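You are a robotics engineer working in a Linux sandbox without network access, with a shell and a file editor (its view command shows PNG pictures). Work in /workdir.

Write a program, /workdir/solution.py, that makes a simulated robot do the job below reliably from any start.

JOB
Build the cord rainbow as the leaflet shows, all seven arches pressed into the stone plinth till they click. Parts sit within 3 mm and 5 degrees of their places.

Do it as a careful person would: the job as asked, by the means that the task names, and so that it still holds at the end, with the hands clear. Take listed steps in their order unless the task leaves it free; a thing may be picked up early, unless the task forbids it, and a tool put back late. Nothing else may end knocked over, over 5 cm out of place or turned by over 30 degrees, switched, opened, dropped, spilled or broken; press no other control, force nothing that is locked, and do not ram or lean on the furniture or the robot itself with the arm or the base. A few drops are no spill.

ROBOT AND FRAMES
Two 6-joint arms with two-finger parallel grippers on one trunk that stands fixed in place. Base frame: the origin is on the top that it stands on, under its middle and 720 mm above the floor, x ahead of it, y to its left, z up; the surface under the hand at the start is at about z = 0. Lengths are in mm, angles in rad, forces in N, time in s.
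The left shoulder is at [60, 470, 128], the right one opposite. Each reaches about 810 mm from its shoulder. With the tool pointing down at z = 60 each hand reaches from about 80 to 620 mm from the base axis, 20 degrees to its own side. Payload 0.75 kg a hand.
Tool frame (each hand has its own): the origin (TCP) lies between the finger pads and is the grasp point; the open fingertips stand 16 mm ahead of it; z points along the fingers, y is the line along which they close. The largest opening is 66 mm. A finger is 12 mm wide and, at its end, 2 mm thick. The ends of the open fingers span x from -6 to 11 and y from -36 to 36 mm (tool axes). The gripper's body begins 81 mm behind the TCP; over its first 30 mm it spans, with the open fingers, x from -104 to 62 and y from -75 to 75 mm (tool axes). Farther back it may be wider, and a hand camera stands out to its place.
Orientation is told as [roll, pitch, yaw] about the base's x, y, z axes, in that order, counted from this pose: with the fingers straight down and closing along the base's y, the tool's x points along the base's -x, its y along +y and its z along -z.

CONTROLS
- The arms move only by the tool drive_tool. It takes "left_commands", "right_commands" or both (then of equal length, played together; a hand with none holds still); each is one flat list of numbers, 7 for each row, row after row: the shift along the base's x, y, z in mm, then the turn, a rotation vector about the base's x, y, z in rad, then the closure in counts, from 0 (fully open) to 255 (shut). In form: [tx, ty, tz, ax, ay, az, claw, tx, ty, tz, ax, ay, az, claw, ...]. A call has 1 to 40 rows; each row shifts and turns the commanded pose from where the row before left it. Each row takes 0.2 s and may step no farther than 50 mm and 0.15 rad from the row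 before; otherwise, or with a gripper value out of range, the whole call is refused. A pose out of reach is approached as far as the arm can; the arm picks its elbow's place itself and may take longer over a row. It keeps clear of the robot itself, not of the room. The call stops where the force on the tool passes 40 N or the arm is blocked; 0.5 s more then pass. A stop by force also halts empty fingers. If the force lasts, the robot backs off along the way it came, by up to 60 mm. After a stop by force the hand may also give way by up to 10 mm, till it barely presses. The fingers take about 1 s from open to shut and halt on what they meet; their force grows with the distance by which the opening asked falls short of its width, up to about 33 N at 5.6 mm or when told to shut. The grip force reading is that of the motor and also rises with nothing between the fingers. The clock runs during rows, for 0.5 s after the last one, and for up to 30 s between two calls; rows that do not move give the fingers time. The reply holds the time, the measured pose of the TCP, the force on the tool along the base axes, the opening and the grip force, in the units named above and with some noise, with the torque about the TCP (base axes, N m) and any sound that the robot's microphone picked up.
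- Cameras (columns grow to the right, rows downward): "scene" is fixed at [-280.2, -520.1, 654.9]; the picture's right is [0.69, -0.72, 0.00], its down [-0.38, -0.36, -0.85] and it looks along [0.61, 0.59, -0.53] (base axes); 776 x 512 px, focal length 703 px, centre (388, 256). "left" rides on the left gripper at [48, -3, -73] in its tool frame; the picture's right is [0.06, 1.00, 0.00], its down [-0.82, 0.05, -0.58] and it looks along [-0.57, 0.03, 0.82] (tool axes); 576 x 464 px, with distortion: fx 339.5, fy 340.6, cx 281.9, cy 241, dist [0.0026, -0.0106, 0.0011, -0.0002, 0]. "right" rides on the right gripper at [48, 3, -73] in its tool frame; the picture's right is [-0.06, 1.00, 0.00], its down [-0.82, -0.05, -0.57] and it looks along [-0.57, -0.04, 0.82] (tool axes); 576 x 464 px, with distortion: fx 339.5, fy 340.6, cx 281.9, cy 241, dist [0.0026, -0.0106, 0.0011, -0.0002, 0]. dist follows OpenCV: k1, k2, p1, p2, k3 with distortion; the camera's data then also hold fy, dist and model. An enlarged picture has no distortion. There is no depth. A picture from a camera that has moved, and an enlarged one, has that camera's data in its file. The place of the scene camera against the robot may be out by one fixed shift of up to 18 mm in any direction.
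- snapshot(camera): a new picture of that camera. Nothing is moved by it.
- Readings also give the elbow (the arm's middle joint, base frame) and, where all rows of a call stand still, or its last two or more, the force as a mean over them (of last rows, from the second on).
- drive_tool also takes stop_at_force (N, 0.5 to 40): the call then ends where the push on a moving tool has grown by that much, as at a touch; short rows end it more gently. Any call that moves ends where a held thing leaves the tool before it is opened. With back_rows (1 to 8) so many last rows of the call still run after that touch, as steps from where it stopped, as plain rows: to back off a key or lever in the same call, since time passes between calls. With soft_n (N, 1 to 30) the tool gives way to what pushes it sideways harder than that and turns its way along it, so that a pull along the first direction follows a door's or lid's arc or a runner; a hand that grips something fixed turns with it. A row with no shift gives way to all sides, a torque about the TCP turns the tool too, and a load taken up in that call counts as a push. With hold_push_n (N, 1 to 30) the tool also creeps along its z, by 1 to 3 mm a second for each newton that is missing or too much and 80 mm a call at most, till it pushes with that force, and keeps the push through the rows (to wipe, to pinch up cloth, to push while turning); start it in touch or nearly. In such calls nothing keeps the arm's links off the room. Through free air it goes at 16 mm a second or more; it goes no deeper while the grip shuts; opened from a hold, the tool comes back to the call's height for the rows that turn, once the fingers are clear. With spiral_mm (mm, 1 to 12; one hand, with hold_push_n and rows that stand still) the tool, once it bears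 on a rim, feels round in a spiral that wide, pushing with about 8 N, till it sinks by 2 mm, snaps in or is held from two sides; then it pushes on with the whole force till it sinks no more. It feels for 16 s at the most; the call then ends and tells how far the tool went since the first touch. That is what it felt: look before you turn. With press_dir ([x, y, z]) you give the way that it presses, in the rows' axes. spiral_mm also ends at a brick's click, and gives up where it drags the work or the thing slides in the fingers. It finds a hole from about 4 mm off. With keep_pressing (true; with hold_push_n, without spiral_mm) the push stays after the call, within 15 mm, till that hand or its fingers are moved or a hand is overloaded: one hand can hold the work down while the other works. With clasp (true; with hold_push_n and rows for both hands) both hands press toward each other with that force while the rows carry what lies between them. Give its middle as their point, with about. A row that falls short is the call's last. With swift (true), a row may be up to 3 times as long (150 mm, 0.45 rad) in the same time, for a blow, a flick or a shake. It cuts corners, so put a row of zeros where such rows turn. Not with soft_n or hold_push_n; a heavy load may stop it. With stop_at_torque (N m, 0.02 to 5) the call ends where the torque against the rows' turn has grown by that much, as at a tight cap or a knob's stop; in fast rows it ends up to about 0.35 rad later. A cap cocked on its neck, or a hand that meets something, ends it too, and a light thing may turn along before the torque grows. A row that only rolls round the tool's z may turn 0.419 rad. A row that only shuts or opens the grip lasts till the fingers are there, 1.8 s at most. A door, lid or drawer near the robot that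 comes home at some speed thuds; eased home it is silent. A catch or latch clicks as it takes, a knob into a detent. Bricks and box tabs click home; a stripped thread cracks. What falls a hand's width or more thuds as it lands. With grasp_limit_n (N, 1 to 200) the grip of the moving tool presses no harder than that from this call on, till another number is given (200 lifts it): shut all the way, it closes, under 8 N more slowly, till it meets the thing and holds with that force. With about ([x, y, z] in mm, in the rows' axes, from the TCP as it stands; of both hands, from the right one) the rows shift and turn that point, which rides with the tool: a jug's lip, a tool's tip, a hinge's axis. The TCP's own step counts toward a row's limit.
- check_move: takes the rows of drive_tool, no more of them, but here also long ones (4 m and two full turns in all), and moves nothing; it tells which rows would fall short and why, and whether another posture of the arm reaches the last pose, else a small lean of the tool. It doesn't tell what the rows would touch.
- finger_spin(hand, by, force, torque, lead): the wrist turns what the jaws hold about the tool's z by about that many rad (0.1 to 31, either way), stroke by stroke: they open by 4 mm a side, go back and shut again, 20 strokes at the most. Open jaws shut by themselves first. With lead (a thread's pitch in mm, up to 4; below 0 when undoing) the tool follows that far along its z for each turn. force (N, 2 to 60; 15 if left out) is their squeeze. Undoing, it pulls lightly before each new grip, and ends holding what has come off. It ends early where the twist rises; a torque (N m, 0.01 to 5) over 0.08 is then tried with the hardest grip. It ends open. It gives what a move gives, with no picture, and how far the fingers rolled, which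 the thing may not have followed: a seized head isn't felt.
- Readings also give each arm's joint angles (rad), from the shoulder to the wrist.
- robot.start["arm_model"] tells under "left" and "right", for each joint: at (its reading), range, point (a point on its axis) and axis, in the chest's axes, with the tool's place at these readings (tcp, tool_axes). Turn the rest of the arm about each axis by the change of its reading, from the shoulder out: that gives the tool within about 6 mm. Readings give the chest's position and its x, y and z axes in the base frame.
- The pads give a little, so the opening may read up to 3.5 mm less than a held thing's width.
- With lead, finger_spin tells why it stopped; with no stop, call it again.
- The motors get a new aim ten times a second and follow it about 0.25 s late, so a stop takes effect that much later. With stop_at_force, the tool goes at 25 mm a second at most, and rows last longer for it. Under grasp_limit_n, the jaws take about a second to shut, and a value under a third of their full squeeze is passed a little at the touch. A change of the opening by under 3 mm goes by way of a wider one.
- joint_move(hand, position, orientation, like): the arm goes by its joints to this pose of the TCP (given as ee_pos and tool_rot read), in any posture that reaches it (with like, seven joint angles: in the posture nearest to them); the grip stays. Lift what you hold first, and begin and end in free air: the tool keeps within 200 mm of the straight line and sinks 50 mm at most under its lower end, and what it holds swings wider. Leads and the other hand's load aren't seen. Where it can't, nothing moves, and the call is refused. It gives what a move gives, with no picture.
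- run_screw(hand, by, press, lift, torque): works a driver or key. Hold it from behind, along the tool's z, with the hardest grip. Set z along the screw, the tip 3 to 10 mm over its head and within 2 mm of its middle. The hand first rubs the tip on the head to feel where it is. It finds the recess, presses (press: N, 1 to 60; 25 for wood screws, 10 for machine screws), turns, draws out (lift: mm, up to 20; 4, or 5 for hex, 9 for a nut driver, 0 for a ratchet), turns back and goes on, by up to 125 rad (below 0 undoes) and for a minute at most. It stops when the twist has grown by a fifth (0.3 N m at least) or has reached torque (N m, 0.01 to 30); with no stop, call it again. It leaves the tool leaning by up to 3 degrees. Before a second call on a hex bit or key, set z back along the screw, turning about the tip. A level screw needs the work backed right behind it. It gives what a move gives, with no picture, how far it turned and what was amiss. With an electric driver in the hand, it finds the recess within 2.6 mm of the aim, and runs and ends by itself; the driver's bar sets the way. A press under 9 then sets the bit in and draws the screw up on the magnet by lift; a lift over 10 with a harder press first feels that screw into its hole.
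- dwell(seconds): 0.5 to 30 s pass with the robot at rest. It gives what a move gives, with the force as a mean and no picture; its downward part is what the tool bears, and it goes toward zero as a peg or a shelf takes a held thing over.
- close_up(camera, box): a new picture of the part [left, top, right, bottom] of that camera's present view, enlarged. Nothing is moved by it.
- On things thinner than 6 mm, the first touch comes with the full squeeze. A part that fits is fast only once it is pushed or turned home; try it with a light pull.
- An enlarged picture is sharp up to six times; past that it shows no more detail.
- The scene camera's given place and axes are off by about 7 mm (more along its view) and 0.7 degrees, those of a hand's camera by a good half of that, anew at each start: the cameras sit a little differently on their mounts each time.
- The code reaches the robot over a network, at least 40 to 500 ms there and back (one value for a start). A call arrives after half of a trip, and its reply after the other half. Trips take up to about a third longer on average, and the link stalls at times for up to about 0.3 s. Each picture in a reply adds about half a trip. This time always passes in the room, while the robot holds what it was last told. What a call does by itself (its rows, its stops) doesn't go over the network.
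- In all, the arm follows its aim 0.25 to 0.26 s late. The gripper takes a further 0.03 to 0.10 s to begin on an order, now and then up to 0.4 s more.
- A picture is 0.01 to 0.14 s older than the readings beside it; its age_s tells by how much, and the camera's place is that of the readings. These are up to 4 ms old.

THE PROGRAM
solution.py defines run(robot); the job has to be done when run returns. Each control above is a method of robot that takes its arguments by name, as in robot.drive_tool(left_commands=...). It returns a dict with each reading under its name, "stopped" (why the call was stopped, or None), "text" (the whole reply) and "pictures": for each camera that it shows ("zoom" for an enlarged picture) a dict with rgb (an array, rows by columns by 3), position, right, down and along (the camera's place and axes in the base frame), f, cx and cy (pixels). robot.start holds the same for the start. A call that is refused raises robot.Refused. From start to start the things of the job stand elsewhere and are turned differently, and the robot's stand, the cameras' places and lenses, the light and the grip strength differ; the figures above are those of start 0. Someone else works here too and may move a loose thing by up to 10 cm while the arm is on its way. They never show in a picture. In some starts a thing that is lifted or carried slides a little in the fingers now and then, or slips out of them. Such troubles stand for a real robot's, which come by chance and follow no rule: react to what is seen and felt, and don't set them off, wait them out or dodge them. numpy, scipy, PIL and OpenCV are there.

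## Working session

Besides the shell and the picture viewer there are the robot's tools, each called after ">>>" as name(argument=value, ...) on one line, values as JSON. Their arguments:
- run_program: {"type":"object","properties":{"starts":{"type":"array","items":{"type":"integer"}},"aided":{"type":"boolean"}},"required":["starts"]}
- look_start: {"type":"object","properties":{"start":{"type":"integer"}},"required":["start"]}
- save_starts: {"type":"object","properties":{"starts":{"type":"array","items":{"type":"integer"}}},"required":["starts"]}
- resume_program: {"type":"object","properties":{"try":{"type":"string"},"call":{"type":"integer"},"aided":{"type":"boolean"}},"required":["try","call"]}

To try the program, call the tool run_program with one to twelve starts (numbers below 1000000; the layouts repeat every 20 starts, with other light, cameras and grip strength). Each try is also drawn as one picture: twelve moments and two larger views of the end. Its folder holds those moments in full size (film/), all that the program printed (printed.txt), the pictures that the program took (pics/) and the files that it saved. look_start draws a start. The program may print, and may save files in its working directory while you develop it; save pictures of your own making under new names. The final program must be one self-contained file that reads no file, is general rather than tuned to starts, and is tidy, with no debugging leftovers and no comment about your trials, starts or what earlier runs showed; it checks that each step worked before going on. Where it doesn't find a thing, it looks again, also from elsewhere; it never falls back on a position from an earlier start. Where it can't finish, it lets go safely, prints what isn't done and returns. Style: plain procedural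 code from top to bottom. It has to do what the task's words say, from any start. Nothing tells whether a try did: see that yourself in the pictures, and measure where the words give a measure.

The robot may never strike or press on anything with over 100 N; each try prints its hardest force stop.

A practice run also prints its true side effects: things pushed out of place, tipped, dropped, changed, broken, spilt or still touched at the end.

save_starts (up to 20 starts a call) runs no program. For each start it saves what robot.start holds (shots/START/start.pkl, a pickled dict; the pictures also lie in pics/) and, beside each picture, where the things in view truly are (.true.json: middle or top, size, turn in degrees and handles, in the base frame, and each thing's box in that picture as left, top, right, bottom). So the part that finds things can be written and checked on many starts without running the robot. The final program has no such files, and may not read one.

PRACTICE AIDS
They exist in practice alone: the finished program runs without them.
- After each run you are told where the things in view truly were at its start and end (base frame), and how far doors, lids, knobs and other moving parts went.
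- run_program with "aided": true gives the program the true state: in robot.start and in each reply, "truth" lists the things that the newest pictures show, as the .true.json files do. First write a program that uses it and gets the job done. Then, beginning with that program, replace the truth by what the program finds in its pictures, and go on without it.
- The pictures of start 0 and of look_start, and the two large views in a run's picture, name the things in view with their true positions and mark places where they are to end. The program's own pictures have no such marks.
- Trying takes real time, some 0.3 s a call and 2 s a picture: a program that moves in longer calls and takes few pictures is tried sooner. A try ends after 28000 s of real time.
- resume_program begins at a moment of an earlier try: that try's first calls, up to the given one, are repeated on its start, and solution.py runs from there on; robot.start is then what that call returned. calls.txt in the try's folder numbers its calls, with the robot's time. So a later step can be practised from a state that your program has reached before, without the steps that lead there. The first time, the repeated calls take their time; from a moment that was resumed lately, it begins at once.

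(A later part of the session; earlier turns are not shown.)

View /tmp/o.png

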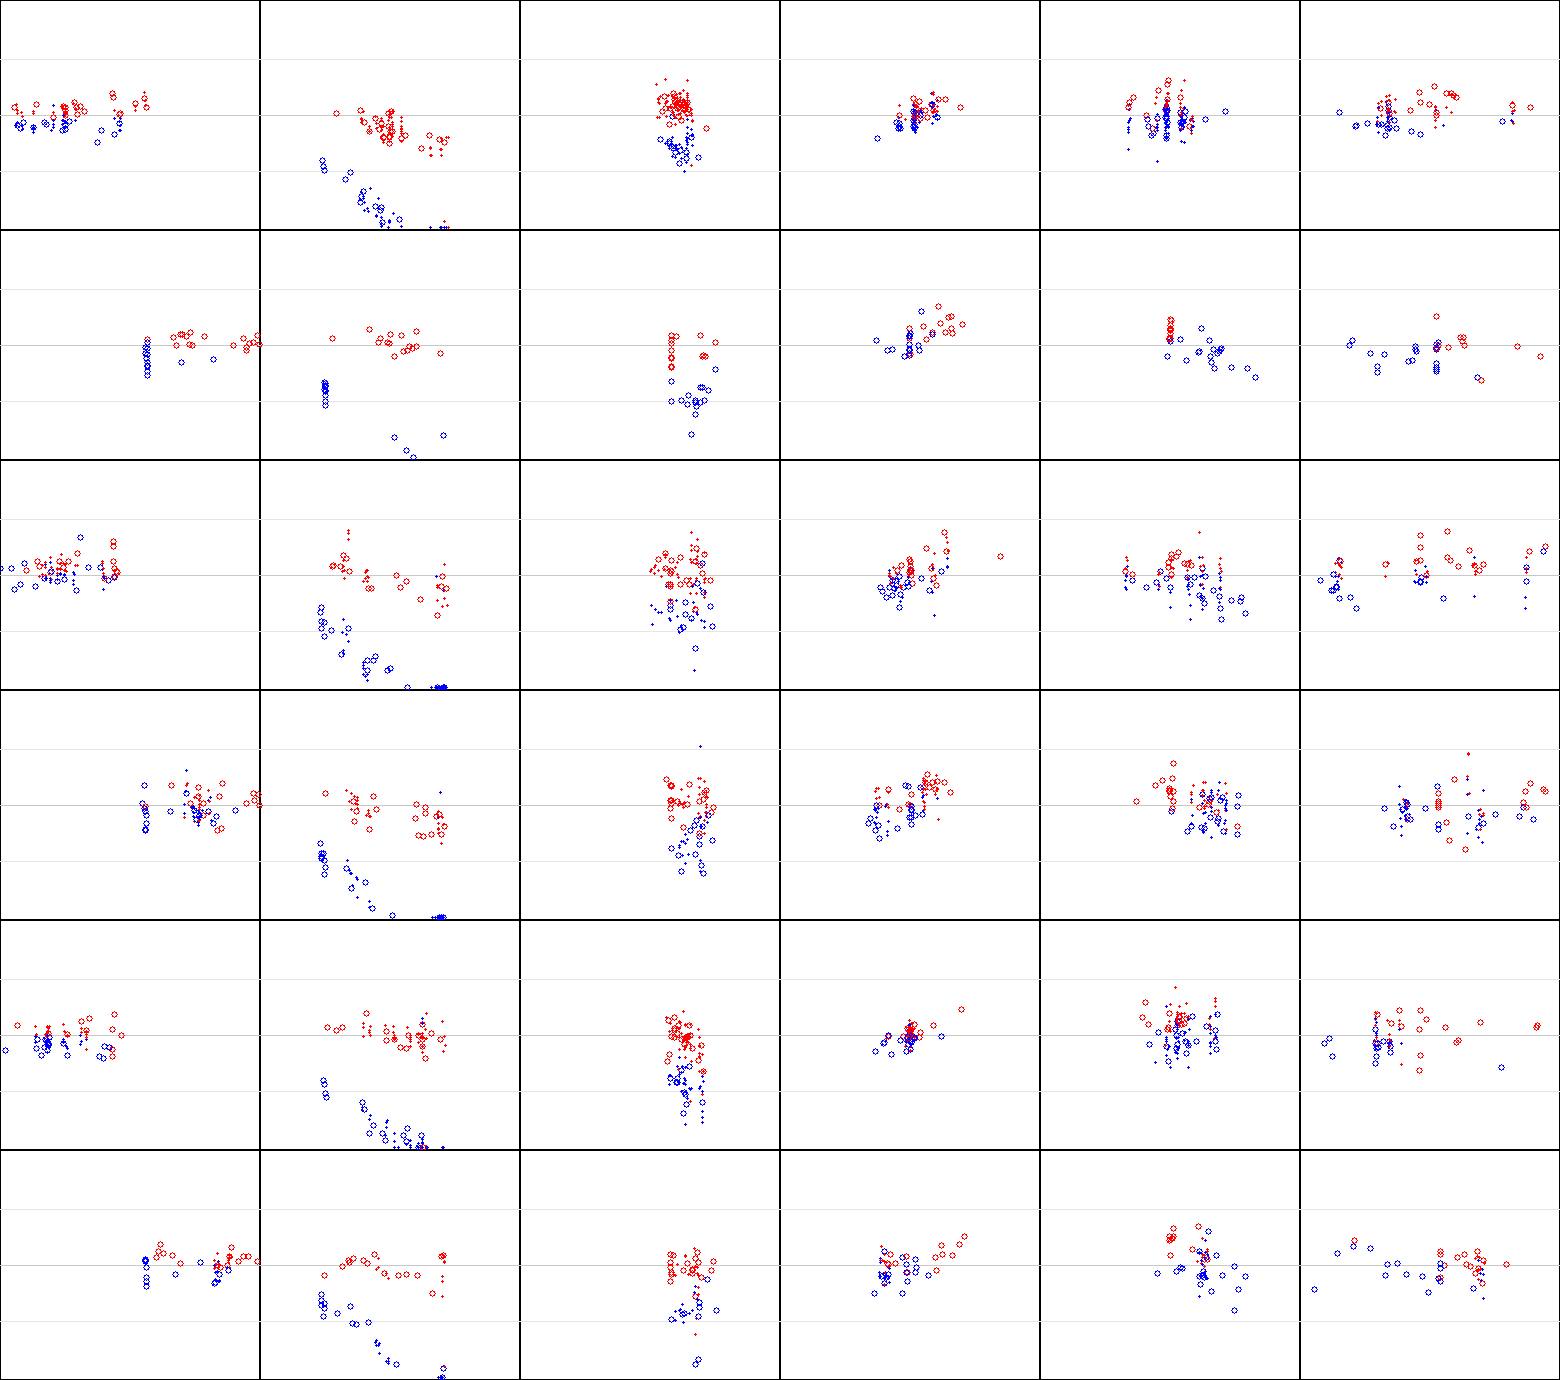

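```bash
cd /workdir/s; wc -l *.py; cat build.sh; cat a_geom.py
```

```text
   305 a_geom.py
   382 b_see.py
   218 c_plan.py
  1556 clean.py
   124 d_move.py
   527 e_task.py
     2 ed.py
    32 harness.py
    27 lagplot.py
    37 t1.py
    22 t2.py
    41 t3.py
    10 t35.py
    16 t4.py
    15 tcol.py
    33 tcol2.py
    16 tly.py
    16 tp3.py
    47 tplan.py
    45 tplan2.py
   125 z_debug.py
  3596 total
#!/bin/bash
cd /workdir/s; cat a_geom.py b_see.py c_plan.py d_move.py e_task.py > clean.py
if [ "$1" = clean ]; then grep -v "# DEBUG" clean.py > ../solution.py; else (cat clean.py; sed "s/@MODE@/$1/" z_debug.py) > ../solution.py; fi
python3 -m py_compile ../solution.py && wc -l ../solution.py
"""Builds the cord rainbow: seven arches, smallest first, from their racks into the stone plinth.

The arms' readings are some millimetres and degrees off, so one Kalman filter holds the errors of
both arms and their cameras together with the poses of the plinth and of the arch being worked on.
It is fed with the edges of the plinth and the middle lines of the cords. One hand carries an
arch while the camera of the other hand measures it against the holes.
Lengths are in mm, angles in rad, poses are 4 x 4 matrices in the base frame.
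"""
import re
from types import SimpleNamespace

import cv2
import numpy as np
from scipy.ndimage import gaussian_filter1d, map_coordinates, uniform_filter1d
from scipy.spatial import cKDTree
from scipy.spatial.distance import cdist
from scipy.spatial.transform import Rotation

# ---------------------------------------------------------------- the kit

NAMES = ('purple', 'blue', 'teal', 'green', 'yellow', 'orange', 'red')  # the leaflet's order
# hue and its tolerance in degrees, least saturation
COLOURS = ((284, 42, .28), (218, 19, .38), (177, 20, .38), (105, 32, .25),
           (43, 10, .58), (23.5, 9, .58), (1, 12, .52))
STONE = np.array([1.04, 1., .92])   # the plinth's colour in white light
RADII = 20. + 14 * np.arange(7)     # of the arches' middle lines
HEIGHTS = RADII + 30                # of an arch's crown over the ends of its ferrules
HOLES = np.r_[-RADII[::-1], RADII]  # along the plinth
CORD, FERRULE, PIN, HOLE = 6., 7., 15., 3.1
PLINTH_HALF, PLINTH_TOP, RACK_TOP = (125., 36.), 34., 22.
SLOT_HALF = (120., 22.)             # the piece of a rack that one arch stands on

# ---------------------------------------------------------------- the robot

HANDS = ('left', 'right')
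OTHER = {'left': 'right', 'right': 'left'}
DOWN = np.diag([-1., 1., -1., 1.])
UPPER_ARM, FOREARM, HAND, FINGERTIP = (59.55, 0., 300.), 300., 200., 16.
JOINT_RANGE = np.array([[-2.4, -1.6, .5, -2.2, .3, -2.9], [2.4, 1.1, 2.9, 2.2, 2.1, 2.9]])
JOINT_STOPS = np.array([[-3., -1.8, .28, -3., .05, -3.04], [3., 1.21, 3.09, 3., 2.19, 3.04]])
LEVERS = np.array([500., 500., 400., 200., 250., 120.])  # mm that the hand moves per rad
PLAY = np.array([[-2, -25, -12, -5, -4, -6], [5, 8, 6, 4, 6, 6]]) / 1000  # command minus reading

# ---------------------------------------------------------------- the filter's state

# for each arm: 6 joint offsets, 3 sags, 3 shifts of its foot, 3 of its gripper, 6 for its camera
ARM = {'left': slice(0, 21), 'right': slice(21, 42)}
PLINTH, ARCH, SHAKE = slice(42, 48), slice(48, 54), slice(54, 60)
ARM_DOUBT = ([.015, .02, .02, .035, .04, .04] + [.006] * 3 + [2.5] * 3 + [.8] * 3
             + [2.5, 2.5, 5.5] + [.007] * 3)
STANDING = np.array([1, 1, .01, .0001, .0001, .02])  # how a thing on the table can be off, per mm

w = SimpleNamespace()  # all that is known of the robot and the room


class Trouble(Exception):
    """A step did not work."""


# ---------------------------------------------------------------- poses (all take stacks too)

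def pose(rotation, position):
    rotation, position = np.asarray(rotation, float), np.asarray(position, float)
    T = np.zeros(np.broadcast_shapes(rotation.shape[:-2], position.shape[:-1]) + (4, 4))
    T[..., :3, :3], T[..., :3, 3], T[..., 3, 3] = rotation, position, 1
    return T


def vector(*parts):
    return np.stack(np.broadcast_arrays(*parts), -1).astype(float)


def shift(x=0, y=0, z=0):
    return pose(np.eye(3), vector(x, y, z))


def turn(axis, angle):
    i, j = {'x': (1, 2), 'y': (2, 0), 'z': (0, 1)}[axis]
    T = shift(np.zeros(np.shape(angle)))
    T[..., i, i] = T[..., j, j] = np.cos(angle)
    T[..., j, i], T[..., i, j] = np.sin(angle), -np.sin(angle)
    return T


def nudge(d):
    """The pose given by a shift and a rotation vector."""
    rotation = Rotation.from_rotvec(d[..., 3:].reshape(-1, 3)).as_matrix()
    return pose(rotation.reshape(d.shape[:-1] + (3, 3)), d[..., :3])


def difference(A, B):
    """The shift and the rotation vector, in base axes, that lead from pose A to pose B."""
    return np.r_[B[:3, 3] - A[:3, 3], Rotation.from_matrix(B[:3, :3] @ A[:3, :3].T).as_rotvec()]


def inverse(T):
    back = np.swapaxes(T[..., :3, :3], -1, -2)
    return pose(back, -(back @ T[..., :3, 3:])[..., 0])


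def place(T, points):
    return points @ np.swapaxes(T[..., :3, :3], -1, -2) + T[..., None, :3, 3]


def length(v):
    return np.linalg.norm(v, axis=-1)


def unit(v):
    return v / np.maximum(length(v), 1e-9)[..., None]


def grid(*ranges):
    return [g.ravel() for g in np.meshgrid(*ranges)]


# ---------------------------------------------------------------- kinematics

def links(hand, q):
    """The poses of upper arm, forearm and tool."""
    upper = shift(*w.shoulder[hand]) @ turn('z', q[..., 0]) @ turn('y', q[..., 1])
    fore = upper @ shift(*UPPER_ARM) @ turn('y', q[..., 2])
    wrist = turn('z', q[..., 3]) @ turn('y', q[..., 4]) @ turn('z', q[..., 5])
    return upper, fore, fore @ shift(z=FOREARM) @ wrist @ shift(z=HAND)


def joints(hand, T):
    """The joint angles for a pose of the tool; out of reach, the elbow comes out straight."""
    d = T[..., :3, 3] - HAND * T[..., :3, 2] - w.shoulder[hand]
    upper, span = length(UPPER_ARM), length(d)
    waist = np.arctan2(d[..., 1], d[..., 0])
    slope = np.arctan2(length(d[..., :2]), d[..., 2])
    near, far = (np.arccos(np.clip((a * a + span ** 2 - b * b) / (2 * a * span), -1, 1))
                 for a, b in ((upper, FOREARM), (FOREARM, upper)))
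    shoulder = slope - near - np.arctan2(UPPER_ARM[0], UPPER_ARM[2])
    M = turn('y', -slope - far) @ turn('z', -waist) @ T
    return vector(waist, shoulder, slope + far - shoulder, np.arctan2(M[..., 1, 2], M[..., 0, 2]),
                  np.arccos(np.clip(M[..., 2, 2], -1, 1)), np.arctan2(M[..., 2, 1], -M[..., 2, 0]))


def room_in_joints(q):
    return np.minimum(q - JOINT_RANGE[0], JOINT_RANGE[1] - q).min(-1)


def joint_errors(hand, q, x):
    """What the true joint angles have more than the readings q."""
    errors = x[..., ARM[hand]]
    fore = np.sin(q[1] + q[2])
    hand_out = fore * np.cos(q[4]) + np.cos(q[1] + q[2]) * np.sin(q[4]) * np.cos(q[3])
    loads = (np.sin(q[1] + .2) + fore + .3 * hand_out - 1, fore + .3 * hand_out - 1, hand_out)
    sags = errors[..., 6:9] * loads
    return errors[..., :6] + sags @ np.eye(6)[[1, 2, 4]]


def tool_pose(hand, q=None, x=None):
    """Where the tool truly is at the readings q."""
    q, x = w.q[hand] if q is None else q, w.x if x is None else x
    foot, gripper = (pose(np.eye(3), x[..., ARM[hand]][..., i:i + 3]) for i in (9, 12))
    return foot @ links(hand, q + joint_errors(hand, q, x))[2] @ gripper


def true_joints(hand):
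    return joints(hand, tool_pose(hand))


def readings_for(hand, T):
    """The readings at which the tool truly has the pose T."""
    errors = w.x[ARM[hand]]
    q = joints(hand, shift(*-errors[9:12]) @ T @ shift(*-errors[12:15]))
    return q - joint_errors(hand, q - errors[:6], w.x)


def camera_pose(picture, x=None):
    x, name = w.x if x is None else x, picture['camera']
    return tool_pose(name, picture['q'], x) @ w.mount[name] @ nudge(x[..., ARM[name]][..., 15:])


def plinth_pose(x=None):
    """Its origin is the middle of its top, x runs along the holes."""
    return w.plinth @ nudge((w.x if x is None else x)[..., PLINTH])


def arch_pose(x=None):
    """Its origin is the crown of the middle line, x runs across the span, z away from the pins."""
    x = w.x if x is None else x
    carrier = tool_pose(w.holder, x=x) if w.holder else np.eye(4)
    return carrier @ w.arch @ nudge(x[..., ARCH])


def seat_pose(k, x=None):
    return plinth_pose(x) @ shift(z=HEIGHTS[k])


# ---------------------------------------------------------------- shapes, as rows of x, y, z, radius

def arch_line(k, step, short=0.):
    """Points and directions of an arch's middle line, up to `short` of its ferrules' ends."""
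    half = RADII[k] * (np.pi / 2 - 1) + HEIGHTS[k] - short
    s = np.linspace(-half, half, 2 * int(half / step) + 1)
    a = np.clip(s / RADII[k], -np.pi / 2, np.pi / 2)
    points = vector(RADII[k] * np.sin(a), 0, RADII[k] * (np.cos(a) - 1 + abs(a)) - abs(s))
    return points, vector(np.cos(a), 0, -np.sin(a))


def pin_tips(k):
    return vector([-RADII[k], RADII[k]], 0, -HEIGHTS[k] - PIN)


def plinth_edges():
    """Points and directions of the top's outline and of the empty holes' rims, and which are rims."""
    (long, wide), t, s = PLINTH_HALF, np.linspace(-.94, .94, 30), np.linspace(-.85, .85, 10)
    points, directions = [], []
    for side in (-1, 1):
        points += [vector(t * long, side * wide, 0), vector(side * long, s * wide, 0)]
        directions += [vector(0 * t - side, 0, 0), vector(0, 0 * s + side, 0)]
    hole, a = grid(HOLES[abs(HOLES) > RADII[0] + 14 * w.seated - 7], np.arange(8) * np.pi / 4)
    points.append(vector(hole + HOLE * np.cos(a), HOLE * np.sin(a), 0))
    directions.append(vector(-np.sin(a), np.cos(a), 0))
    points = np.vstack(points)
    return points, np.vstack(directions), np.arange(len(points)) >= len(points) - len(a)


def finger_edges(width):
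    """Points and directions of the fingertips' outline, as their own camera sees it."""
    starts = np.array([(12, 8, 1), (8.8, 0, 16), (-1.1, 0, 16)]) + (0, width / 2, 0)
    ends = np.array([(8.8, 2, 16), (-1.1, 0, 16), (-3.6, 0, 1)]) + (0, width / 2, 0)
    points = (starts + np.linspace(.2, .85, 8)[:, None, None] * (ends - starts)).reshape(-1, 3)
    directions = np.tile(unit(ends - starts), (8, 1))
    return np.vstack([points, points * (1, -1, 1)]), np.vstack([directions, directions * (-1, 1, -1)])


def balls_at(T, balls):
    centres = place(T, balls[:, :3])
    return np.concatenate([centres, np.broadcast_to(balls[:, 3:], centres.shape[:-1] + (1,))], -1)


def arch_balls(k):
    line = arch_line(k, 7, 3)[0]
    return np.vstack([np.c_[line, np.full(len(line), CORD)], np.c_[pin_tips(k) + (0, 0, 3), (3, 3)]])


def gripper_balls(width):
    up, across, side = grid((1, 6, 12, 19, 27, 36, 47, 60, 74, 87), (-1, 0, 1), (-1, 1))
    radius = 1 + .205 * np.minimum(up, 63)
    half = np.minimum(6 + .3 * up, 25) - radius
    fingers = vector(across * half, side * (width / 2 + radius), FINGERTIP - up, radius)
    x, y = grid((-12, 12), np.linspace(-63, 63, 8))
    body = [(0, 0, -125, 32), (0, 0, -165, 32), (0, 0, -200, 40), (52, 0, -80, 12),
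            (-50, 0, -125, 20), (-82, 12, -120, 27), (-82, -12, -120, 27)]
    return np.vstack([fingers, vector(x, y, -94, 14), body])


def arm_balls(hand, q, width, load=()):
    """The arm at the true joint angles q; load are the balls of what it holds, in the tool's frame."""
    upper, fore, tool = links(hand, q)
    return np.concatenate([
        balls_at(tool, np.vstack([gripper_balls(width), np.reshape(load, (-1, 4))])),
        balls_at(fore, vector(0, 0, np.linspace(0, 255, 7), 36)),
        balls_at(upper, vector(0, 0, np.linspace(140, 300, 4), 45))], -2)


def held_balls(hand):
    if w.holder != hand:
        return np.zeros((0, 4))
    return balls_at(w.arch @ nudge(w.x[ARCH]), arch_balls(w.k))


def present_balls(hand):
    return arm_balls(hand, true_joints(hand), w.width[hand])


def standing_balls(skip=None):
    """The arches that are in no hand, and the trunk."""
    poses = {**w.loose, **{k: seat_pose(k) for k in range(w.seated)}}
    z = np.arange(30, 500, 50)
    trunk = vector(-.3 * np.maximum(z - 80, 0), 0, z, 55)
    return np.vstack([trunk] + [balls_at(T, arch_balls(k)) for k, T in poses.items() if k != skip])


def plinth_balls():
    if w.plinth is None:
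        return np.zeros((0, 4))
    x, y = grid(np.linspace(-112, 112, 11), (-23, 0, 23))
    return balls_at(plinth_pose(), vector(x, y, -15, 18))


def over_ground(balls):
    """For each stack of balls, its least distance from the table, the racks and the plinth."""
    distance = balls[..., 2]
    for top, half in [(plinth_pose(), PLINTH_HALF)] + [(T, SLOT_HALF) for T in w.slots.values()]:
        points = place(inverse(top), balls[..., :3])
        beyond = np.concatenate([abs(points[..., :2]) - half, points[..., 2:]], -1)
        distance = np.minimum(distance, length(np.maximum(beyond, 0)) + np.minimum(beyond.max(-1), 0))
    return (distance - balls[..., 3]).min(-1)


def hidden(eye, points, balls, behind_too=False):
    """Which points a ball covers, seen from the eye."""
    centres, rays = balls[:, :3] - eye, points - eye
    along = unit(rays) @ centres.T
    covers = (centres ** 2).sum(1) - along ** 2 < balls[:, 3] ** 2
    in_front = behind_too | (along < length(rays)[:, None])
    return (covers & in_front & (along > 15)).any(1)
```

```bash
cd /workdir/s; cat b_see.py
```

```text
# ---------------------------------------------------------------- pictures

def project(picture, points):
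    """The pixels of points that are given in the camera's frame."""
    depth = np.maximum(points[..., 2], 1)
    x, y = points[..., 0] / depth, points[..., 1] / depth
    if 'dist' in picture:
        k1, k2, p1, p2, k3 = picture['dist']
        r = np.minimum(x * x + y * y, 2)
        gain = 1 + r * (k1 + r * (k2 + r * k3))
        x, y = (x * gain + 2 * p1 * x * y + p2 * (r + 2 * x * x),
                y * gain + p1 * (r + 2 * y * y) + 2 * p2 * x * y)
    return vector(picture['f'] * x + picture['cx'], picture.get('fy', picture['f']) * y + picture['cy']) - .5


def rays(picture, pixels):
    """The directions of pixels, in the camera's frame."""
    K = np.array([[picture['f'], 0, picture['cx'] - .5],
                  [0, picture.get('fy', picture['f']), picture['cy'] - .5], [0, 0, 1]])
    if not len(pixels):
        return np.zeros((0, 3))
    xy = cv2.undistortPoints(np.array(pixels, float).reshape(-1, 1, 2), K,
                             np.array(picture.get('dist', np.zeros(5)), float))[:, 0]
    return np.c_[xy, np.ones(len(xy))]


def on_level(picture, pixels, z):
    """The points at height z that these pixels show."""
    camera = camera_pose(picture)
    directions = rays(picture, pixels) @ camera[:3, :3].T
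    return camera[:3, 3] + directions * ((z - camera[2, 3]) / np.minimum(directions[:, 2:], -.01))


def in_picture(picture, points, border=4):
    pixels, size = project(picture, points), np.array(picture['rgb'].shape[1::-1])
    return ((pixels > border) & (pixels < size - 1 - border)).all(-1) & (points[..., 2] > 30)


def stated_pose(picture):
    axes = np.array([picture['right'], picture['down'], picture['along']]).T
    return pose(Rotation.from_matrix(axes).as_matrix(), picture['position'])


def ask(control, **arguments):
    """Calls the robot and listens: a catch snaps as it takes and pops as it lets go."""
    try:
        reply = getattr(w.robot, control)(**arguments)
    except w.robot.Refused as refusal:
        raise Trouble(f'{control} was refused: {refusal}')
    for sound in re.findall('snap|pop', ' '.join(re.findall('heard.*', reply['text']))):
        w.clicked = sound == 'snap'
    return reply


def take(camera, around=None):
    """A new picture, enlarged to the points `around` if there are any."""
    picture = None
    if around is not None:
        lens = dict(w.lens[camera], camera=camera, q=w.q[camera])
        size = np.array(lens['rgb'].shape[1::-1])
        pixels = np.clip(project(lens, place(inverse(camera_pose(lens)), around)), 0, size)
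        half = size * max((np.ptp(pixels, axis=0) / size).max() * .56, 1 / 12)
        if half[0] < .45 * size[0]:
            middle = np.clip((pixels.min(0) + pixels.max(0)) / 2, half, size - half)
            box = [int(v) for v in np.r_[middle - half, middle + half]]
            picture = ask('close_up', camera=camera, box=box)['pictures']['zoom']
    if picture is None:
        picture = ask('snapshot', camera=camera)['pictures'][camera]
    q = joints(camera, stated_pose(picture) @ inverse(w.mount[camera]))
    return dict(picture, camera=camera, q=q, arms=np.vstack([present_balls(hand) for hand in HANDS]))


def colours(picture):
    return np.float32(picture['rgb'] * w.balance[picture['camera']])


def stone_colours(picture):
    """The colours at some places on the plinth's top, each divided by its green."""
    points = place(inverse(camera_pose(picture)) @ plinth_pose(), vector(*grid(range(-110, 111, 10), (-20, 20)), 0))
    column, row = project(picture, points[in_picture(picture, points)]).astype(int).T
    found = cv2.blur(np.float32(picture['rgb']), (3, 3))[row, column]
    return found / np.maximum(found[:, 1:2], 1)


def likeness(rgb, k):
    """Above zero where a colour is that of arch k."""
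    hue, tolerance, least = COLOURS[k]
    hsv = cv2.cvtColor(np.ascontiguousarray(rgb, np.float32), cv2.COLOR_RGB2HSV)
    off = abs((hsv[..., 0] - hue + 180) % 360 - 180)
    chroma = hsv[..., 1] * hsv[..., 2]
    return np.minimum.reduce([1 - off / tolerance, 4 * (hsv[..., 1] - least), (chroma - 7) / 10])


# ---------------------------------------------------------------- edges and middle lines

def profiles(picture, points, directions, sideways, offsets, spread):
    """The colours across lines, at these offsets, as a mean over a short stretch of each line."""
    along = np.linspace(-spread, spread, 5)[:, None, None, None] * directions[:, None]
    pixels = project(picture, points[:, None] + sideways[:, None] * offsets[:, None] + along)
    found = cv2.remap(colours(picture), np.float32(pixels.reshape(-1, len(offsets), 2)), None,
                      cv2.INTER_LINEAR, borderMode=cv2.BORDER_REPLICATE)
    return found.reshape(5, len(points), len(offsets), 3).mean(0)


def find_edges(picture, points, directions, sideways, reach, pixel, dark_inside):
    """How far sideways of each point the clearest edge lies, or NaN."""
    step = pixel / 4
    offsets = np.arange(-int(reach / step) - 6, int(reach / step) + 7) * step
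    grey = profiles(picture, points, directions, sideways, offsets, min(.7 * pixel, .5)).mean(2)
    rise = gaussian_filter1d(grey, 3, axis=1, order=1) * 4
    strength = np.where(dark_inside[:, None], rise, abs(rise))
    best, row = strength[:, 6:-6].argmax(1) + 6, np.arange(len(points))
    a, b, c = (strength[row, best + i] for i in (-1, 0, 1))
    found = offsets[best] + step * np.clip(.5 * (a - c) / np.minimum(a - 2 * b + c, -1e-6), -1, 1)
    return np.where((b >= a) & (b >= c) & (b > 2), found, np.nan)


def find_middles(picture, points, directions, sideways, reach, pixel, k):
    """How far sideways of each point the middle of a cord of colour k lies, or NaN."""
    step, rim = .2, int((CORD + 3 + 2 * pixel) / .2)
    offsets = np.arange(-int(reach / step) - rim, int(reach / step) + rim + 1) * step
    inside = np.float32(likeness(profiles(picture, points, directions, sideways, offsets, 1.8), k) > 0)
    match = 2 * uniform_filter1d(inside, int(2 * CORD / step)) - uniform_filter1d(inside, 2 * rim)
    best, row = match[:, rim:-rim].argmax(1) + rim, np.arange(len(points))
    good, ends = match[row, best] > .8, []
    for side in (-1, 1):
        index = best[:, None] + side * np.arange(rim + 1)
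        last = (inside[row[:, None], index] - .5).cumsum(1).argmax(1)
        good &= last < rim
        ends.append(offsets[index[row, last]])
    good &= abs(ends[1] - ends[0] - 1.9 * CORD) < 1 + 2.3 * pixel
    return np.where(good, (ends[0] + ends[1]) / 2, np.nan)


def find_holes(picture, size):
    """The row of holes, of about that size in pixels: their places along it and their pixels."""
    grey = cv2.GaussianBlur(picture['rgb'].astype(np.float32).mean(2), (0, 0), .7)
    disc = cv2.getStructuringElement(cv2.MORPH_ELLIPSE, (int(size * 1.8) | 1,) * 2)
    ground = cv2.morphologyEx(grey, cv2.MORPH_CLOSE, disc)
    _, _, stats, pixels = cv2.connectedComponentsWithStats(np.uint8((grey < .75 * ground) & (ground > 30)))
    area, box = stats[:, 4], stats[:, 2:4]
    pixels = pixels[(area > .1 * size ** 2) & (area < 2 * size ** 2)
                    & (area > .45 * box.prod(1)) & (box.max(1) < 2 * size)]
    if len(pixels) < 10:
        return None
    spots, best = on_level(picture, pixels, PLINTH_TOP)[:, :2], {}
    for i, j in zip(*np.nonzero(np.triu(abs(cdist(spots, spots) - 41) < 9))):  # the inner pair
        row = {6: i, 7: j}
        for last, other, numbers in ((i, j, range(5, -1, -1)), (j, i, range(8, 14))):
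            step = (spots[last] - spots[other]) * 14 / 40
            for number in numbers:
                misses = length(spots - spots[last] - step)
                if misses.min() > 2.5:
                    break
                row[number] = misses.argmin()
                step, last = .6 * step + .4 * (spots[row[number]] - spots[last]), row[number]
        best = max(best, row, key=len)
    if len(best) < 11:
        return None
    return HOLES[sorted(best)], pixels[[best[number] for number in sorted(best)]]


# ---------------------------------------------------------------- the filter

def forget(part, doubt):
    """Starts a part of the state anew."""
    w.x[part], w.cov[part, :], w.cov[:, part] = 0, 0, 0
    w.cov[part, part] = np.diag(np.square(doubt))


def loosen(part, doubt):
    w.cov[part, part] += np.diag(np.square(doubt))


def part_to_track(name, picture):
    """'plinth', 'fingers', the number of a seated arch, or for the arch being worked on: 'arch',
    or 'near arch' where little of it may be in view."""
    part = SimpleNamespace(name=name, k=None, noise=.1, least=25)
    if name == 'plinth':
        part.points, part.directions, part.dark_inside = plinth_edges()
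        # where a side shows only narrowly, its lower edge could be taken for the upper one
        to_eye = unit((inverse(plinth_pose()) @ camera_pose(picture))[:3, 3] - part.points)
        side = PLINTH_TOP * (to_eye * np.cross(part.directions, (0, 0, 1))).sum(1)
        part.limit = np.where(part.dark_inside, 3., np.where(side > -1, np.minimum(side - 3, 9), 9))
        part.pose = plinth_pose
    elif name == 'fingers':
        part.points, part.directions = finger_edges(w.width[picture['camera']])
        part.pose, part.limit = lambda x: tool_pose(picture['camera'], picture['q'], x), 20.
        part.dark_inside, part.least = np.ones(len(part.points), bool), 32
    else:
        seated = isinstance(name, int)
        part.k, part.limit, part.least = name if seated else w.k, 25., 8 * (name == 'arch')
        part.points, part.directions = arch_line(part.k, 3.5, FERRULE + 3)
        part.pose, part.noise = (lambda x: seat_pose(name, x), 1.) if seated else (arch_pose, .2)
    return part


def visible(picture, part, x):
    """Which points of a part nothing covers; for a cord, both its sides have to be free."""
    if part.name == 'fingers':
        return np.ones(len(part.points), bool)
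    camera, T = camera_pose(picture, x), part.pose(x)
    eye, points = camera[:3, 3], place(T, part.points)
    others = [standing_balls(part.k), picture['arms']]
    if w.holder and part.k != w.k:
        others.append(balls_at(arch_pose(x), arch_balls(w.k)))
    others = np.vstack(others) + (0, 0, 0, 1.5)
    if part.k is None:
        framed = in_picture(picture, place(inverse(camera), points))
        return framed & ~hidden(eye, points, others) & (part.limit > 1)
    sideways, free = unit(np.cross(part.directions @ T[:3, :3].T, points - eye)), True
    for side in (points - (CORD + 1.5) * sideways, points + (CORD + 1.5) * sideways):
        free &= in_picture(picture, place(inverse(camera), side)) & ~hidden(eye, side, others)
        free &= ~hidden(eye, side, balls_at(T, arch_balls(part.k)), behind_too=True)
    return free


def find_marks(picture, part, states, cov, least_reach):
    """Measures a part. Each mark is a plane through the camera on which one of its points lies."""
    seen = nudge(states[:, SHAKE]) @ inverse(camera_pose(picture, states)) @ part.pose(states)
    points, directions = place(seen, part.points), part.directions @ seen[0, :3, :3].T
    sideways = unit(np.cross(points[0], directions))
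    slopes = ((points[1:] - points[0]) * sideways).sum(-1) / .01
    doubt = 3 * np.sqrt((slopes * (cov @ slopes)).sum(0))
    free = visible(picture, part, states[0])
    use = free & (np.maximum(doubt, least_reach) < part.limit)
    marks = SimpleNamespace(part=part, free=free, found=use, points=part.points[:0], normals=part.points[:0],
                            pixel=1., reach=least_reach)
    if not use.any():
        return marks
    points, directions, sideways = points[0, use], directions[use], sideways[use]
    marks.pixel = np.median(points[:, 2]) / picture['f']
    marks.reach = max(np.percentile(doubt[use], 80), least_reach)
    reach = marks.reach + 2 * marks.pixel + .5
    if part.k is None:
        offsets = find_edges(picture, points, directions, sideways, reach, marks.pixel, part.dark_inside[use])
    else:
        offsets = find_middles(picture, points, directions, sideways, reach + 1, marks.pixel, part.k)
    marks.found = np.flatnonzero(use)[np.isfinite(offsets)]
    marks.points = part.points[marks.found]
    marks.normals = unit(np.cross(points + sideways * offsets[:, None], directions))[np.isfinite(offsets)]
    return marks


def hole_marks(picture, holes):
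    """The marks that a row of holes gives: two planes for each hole."""
    along, pixels = holes
    ends = project(picture, place(inverse(camera_pose(picture)) @ plinth_pose(), vector([-100, 100], 0, 0)))
    along = along * np.sign((ends[1] - ends[0]) @ (pixels[-1] - pixels[0]))
    normals = np.vstack([unit(np.cross(rays(picture, pixels), axis)) for axis in np.eye(3)[:2]])
    return SimpleNamespace(part=part_to_track('plinth', picture), points=vector(np.tile(along, 2), 0, 0),
                           normals=normals, pixel=1., reach=2.)


def misses(picture, marks, states):
    seen = nudge(states[:, SHAKE]) @ inverse(camera_pose(picture, states)) @ marks.part.pose(states)
    return (place(seen, marks.points) * marks.normals).sum(-1)


def fits(picture, marks, x):
    """Whether enough of a part lies on its marks. An arch slid along its bow lacks only a leg."""
    close, tolerance = np.zeros(len(marks.free), bool), .2 + 2 * marks.part.noise + .7 * marks.pixel
    close[marks.found] = abs(misses(picture, marks, x[None])[0]) < tolerance
    legs = (np.s_[:6], np.s_[-6:]) if marks.part.name == 'arch' else ()
    return (close.sum() >= max(marks.part.least, .45 * marks.free.sum() - 1)
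            and all(close[leg].sum() > .5 * marks.free[leg].sum() - 2 for leg in legs))


def track(picture, names, holes=None):
    """Fits these parts to the picture. Returns those that don't fit; if all do, the state is updated."""
    forget(SHAKE, [.15] * 3 + [.0004] * 3)
    root, size = np.linalg.cholesky(w.cov), len(w.x)
    probes = np.vstack([np.zeros(size), .01 * root.T])
    parts, change, cov = [part_to_track(name, picture) for name in names], np.zeros(size), np.eye(size)
    all_marks = [hole_marks(picture, holes)] if holes else None
    for number in range(6):
        if number or not holes:
            least = [m.reach / 2.5 for m in all_marks] if number > bool(holes) else [0] * len(parts)
            all_marks = [find_marks(picture, part, w.x + root @ change + probes, cov, reach)
                         for part, reach in zip(parts, least)]
        noise = np.concatenate([np.full(len(m.points), m.part.noise + .3 * m.pixel + m.reach / 6) for m in all_marks])
        for tolerance in (30, 4, 1.5, 1.5):
            errors = np.hstack([misses(picture, m, w.x + root @ change + probes) for m in all_marks]) / noise
            slopes, weights = (errors[1:] - errors[0]) / .01, 1 / (1 + (errors[0] / tolerance) ** 2)
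            cov = np.linalg.inv(np.eye(size) + (slopes * weights) @ slopes.T)
            change -= cov @ (change + slopes @ (weights * errors[0]))
    x = w.x + root @ change
    bad = [m.part.name for m in all_marks if not fits(picture, m, x)]
    w.last_fit = (all_marks, x, change @ change)  # DEBUG
    if not bad and change @ change > 60:
        bad = list(names)
    if not bad:
        w.x, w.cov = x, root @ cov @ root.T
    return bad


# ---------------------------------------------------------------- searching by colour

def cord_map(picture, k):
    """For each pixel, how deep it lies in a patch of colour k; below zero outside of one."""
    if k not in picture.setdefault('maps', {}):
        mask = np.uint8(likeness(cv2.GaussianBlur(colours(picture), (0, 0), .8), k) > 0)
        mask = cv2.medianBlur(mask, 3)
        picture['maps'][k] = cv2.distanceTransform(mask, cv2.DIST_L2, 5) - cv2.distanceTransform(1 - mask, cv2.DIST_L2, 5)
    return picture['maps'][k]


def on_cord(picture, k, points):
    """For points in the camera's frame, how well each lies on the middle of a cord of colour k."""
    radius = CORD * picture['f'] / np.maximum(points[..., 2], 30)
    depth = cord_map(picture, k)
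    thickest = cv2.dilate(depth, np.ones((2 * int(min(np.median(radius), 25)) + 5,) * 2))
    where = np.moveaxis(project(picture, points)[..., ::-1], -1, 0)
    depth, thickest = (map_coordinates(m, where, order=1, cval=-99) / radius for m in (depth, thickest))
    return np.exp(-np.minimum(depth - .9, 0) ** 2) * (thickest > .45) * (thickest < 1.9) * (points[..., 2] > 30)


def match(pictures, k, poses):
    """For each pose and picture, the share of arch k's line that lies on a cord of its colour."""
    line = arch_line(k, HEIGHTS[k] / 8, FERRULE + 3)[0]
    return vector(*[on_cord(p, k, place(inverse(camera_pose(p)) @ poses, line)).mean(1) for p in pictures])


def best_match(pictures, k, poses, spread):
    """The pose near these that matches best, and its share in each picture."""
    for scale in (1, 1, .6, .35, .2):
        best = poses[np.argsort(-match(pictures, k, poses).sum(1))[:25]]
        changes = w.random.normal(size=(20 * len(best), 6)) * spread * scale
        poses = np.vstack([best, np.repeat(best, 20, 0) @ nudge(changes)])
    shares = match(pictures, k, poses)
    return poses[shares.sum(1).argmax()], shares[shares.sum(1).argmax()]


def ridge(picture, k):
    """The pixels along the middle of the patches of colour k."""
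    depth = cord_map(picture, k)
    return np.argwhere((depth > 1.2) & (depth > cv2.dilate(depth, np.ones((3, 3))) - .6))[:, ::-1]


def search_standing(pictures, k, level):
    """The best pose for arch k upright on that level, and its share in each picture."""
    z = level + HEIGHTS[k]
    spots = np.vstack([on_level(picture, ridge(picture, k), z) for picture in pictures])
    spots = np.unique(np.round(spots[:, :2] / 7) * 7, axis=0)
    spots = w.random.permutation(spots[(abs(spots - (275, 0)) < (325, 750)).all(1)])[:700]
    if not len(spots):
        return None, np.zeros(len(pictures))
    poses = shift(*spots.T, z)[:, None] @ turn('z', np.arange(16) * np.pi / 16)
    return best_match(pictures, k, poses.reshape(-1, 4, 4), 4 * STANDING)


def triangles(corners):
    """The sides' lengths and a pose for each three points."""
    a, b, c = np.moveaxis(corners, 1, 0)
    x, z = unit(b - a), unit(np.cross(b - a, c - a))
    return vector(length(b - a), length(c - a), length(c - b)), pose(vector(x, np.cross(z, x), z), (a + b + c) / 3)


def search_anyhow(pictures, k):
    """The best pose for arch k, however it lies or leans, and its share in each picture."""
    cloud = []
    for source in pictures:
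        directions = rays(source, w.random.permutation(ridge(source, k))[:300])
        if len(directions):
            points = place(camera_pose(source), directions[:, None] * np.arange(120, 560, 2.5)[:, None])
            votes = sum(on_cord(p, k, place(inverse(camera_pose(p)), points)) for p in pictures) * (points[..., 2] > 0)
            cloud += list(points[np.arange(len(points)), votes.argmax(1)][votes.max(1) > 2.4])
    if len(cloud) < 10:
        return None, np.zeros(len(pictures))
    seen_sides, seen = triangles(w.random.choice(cloud, (20000, 3)))
    own_sides, own = triangles(w.random.choice(arch_line(k, 2, FERRULE + 3)[0], (20000, 3)))
    misfit, nearest = cKDTree(own_sides).query(seen_sides, distance_upper_bound=4)
    good = np.flatnonzero(np.isfinite(misfit) & (seen_sides.min(1) > .45 * RADII[k])
                          & (seen_sides.sum(1) > 2.04 * seen_sides.max(1)))[:5000]
    if not len(good):
        return None, np.zeros(len(pictures))
    spread = np.r_[2, 2, 2, np.full(3, 3 / HEIGHTS[k])]
    bow = best_match(pictures, k, seen[good] @ inverse(own[nearest[good]]), spread)[0]
    slides = shift(z=-RADII[k]) @ turn('y', np.arange(72) * np.pi / 36) @ shift(z=RADII[k])
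    return best_match(pictures, k, bow @ slides, spread)
```

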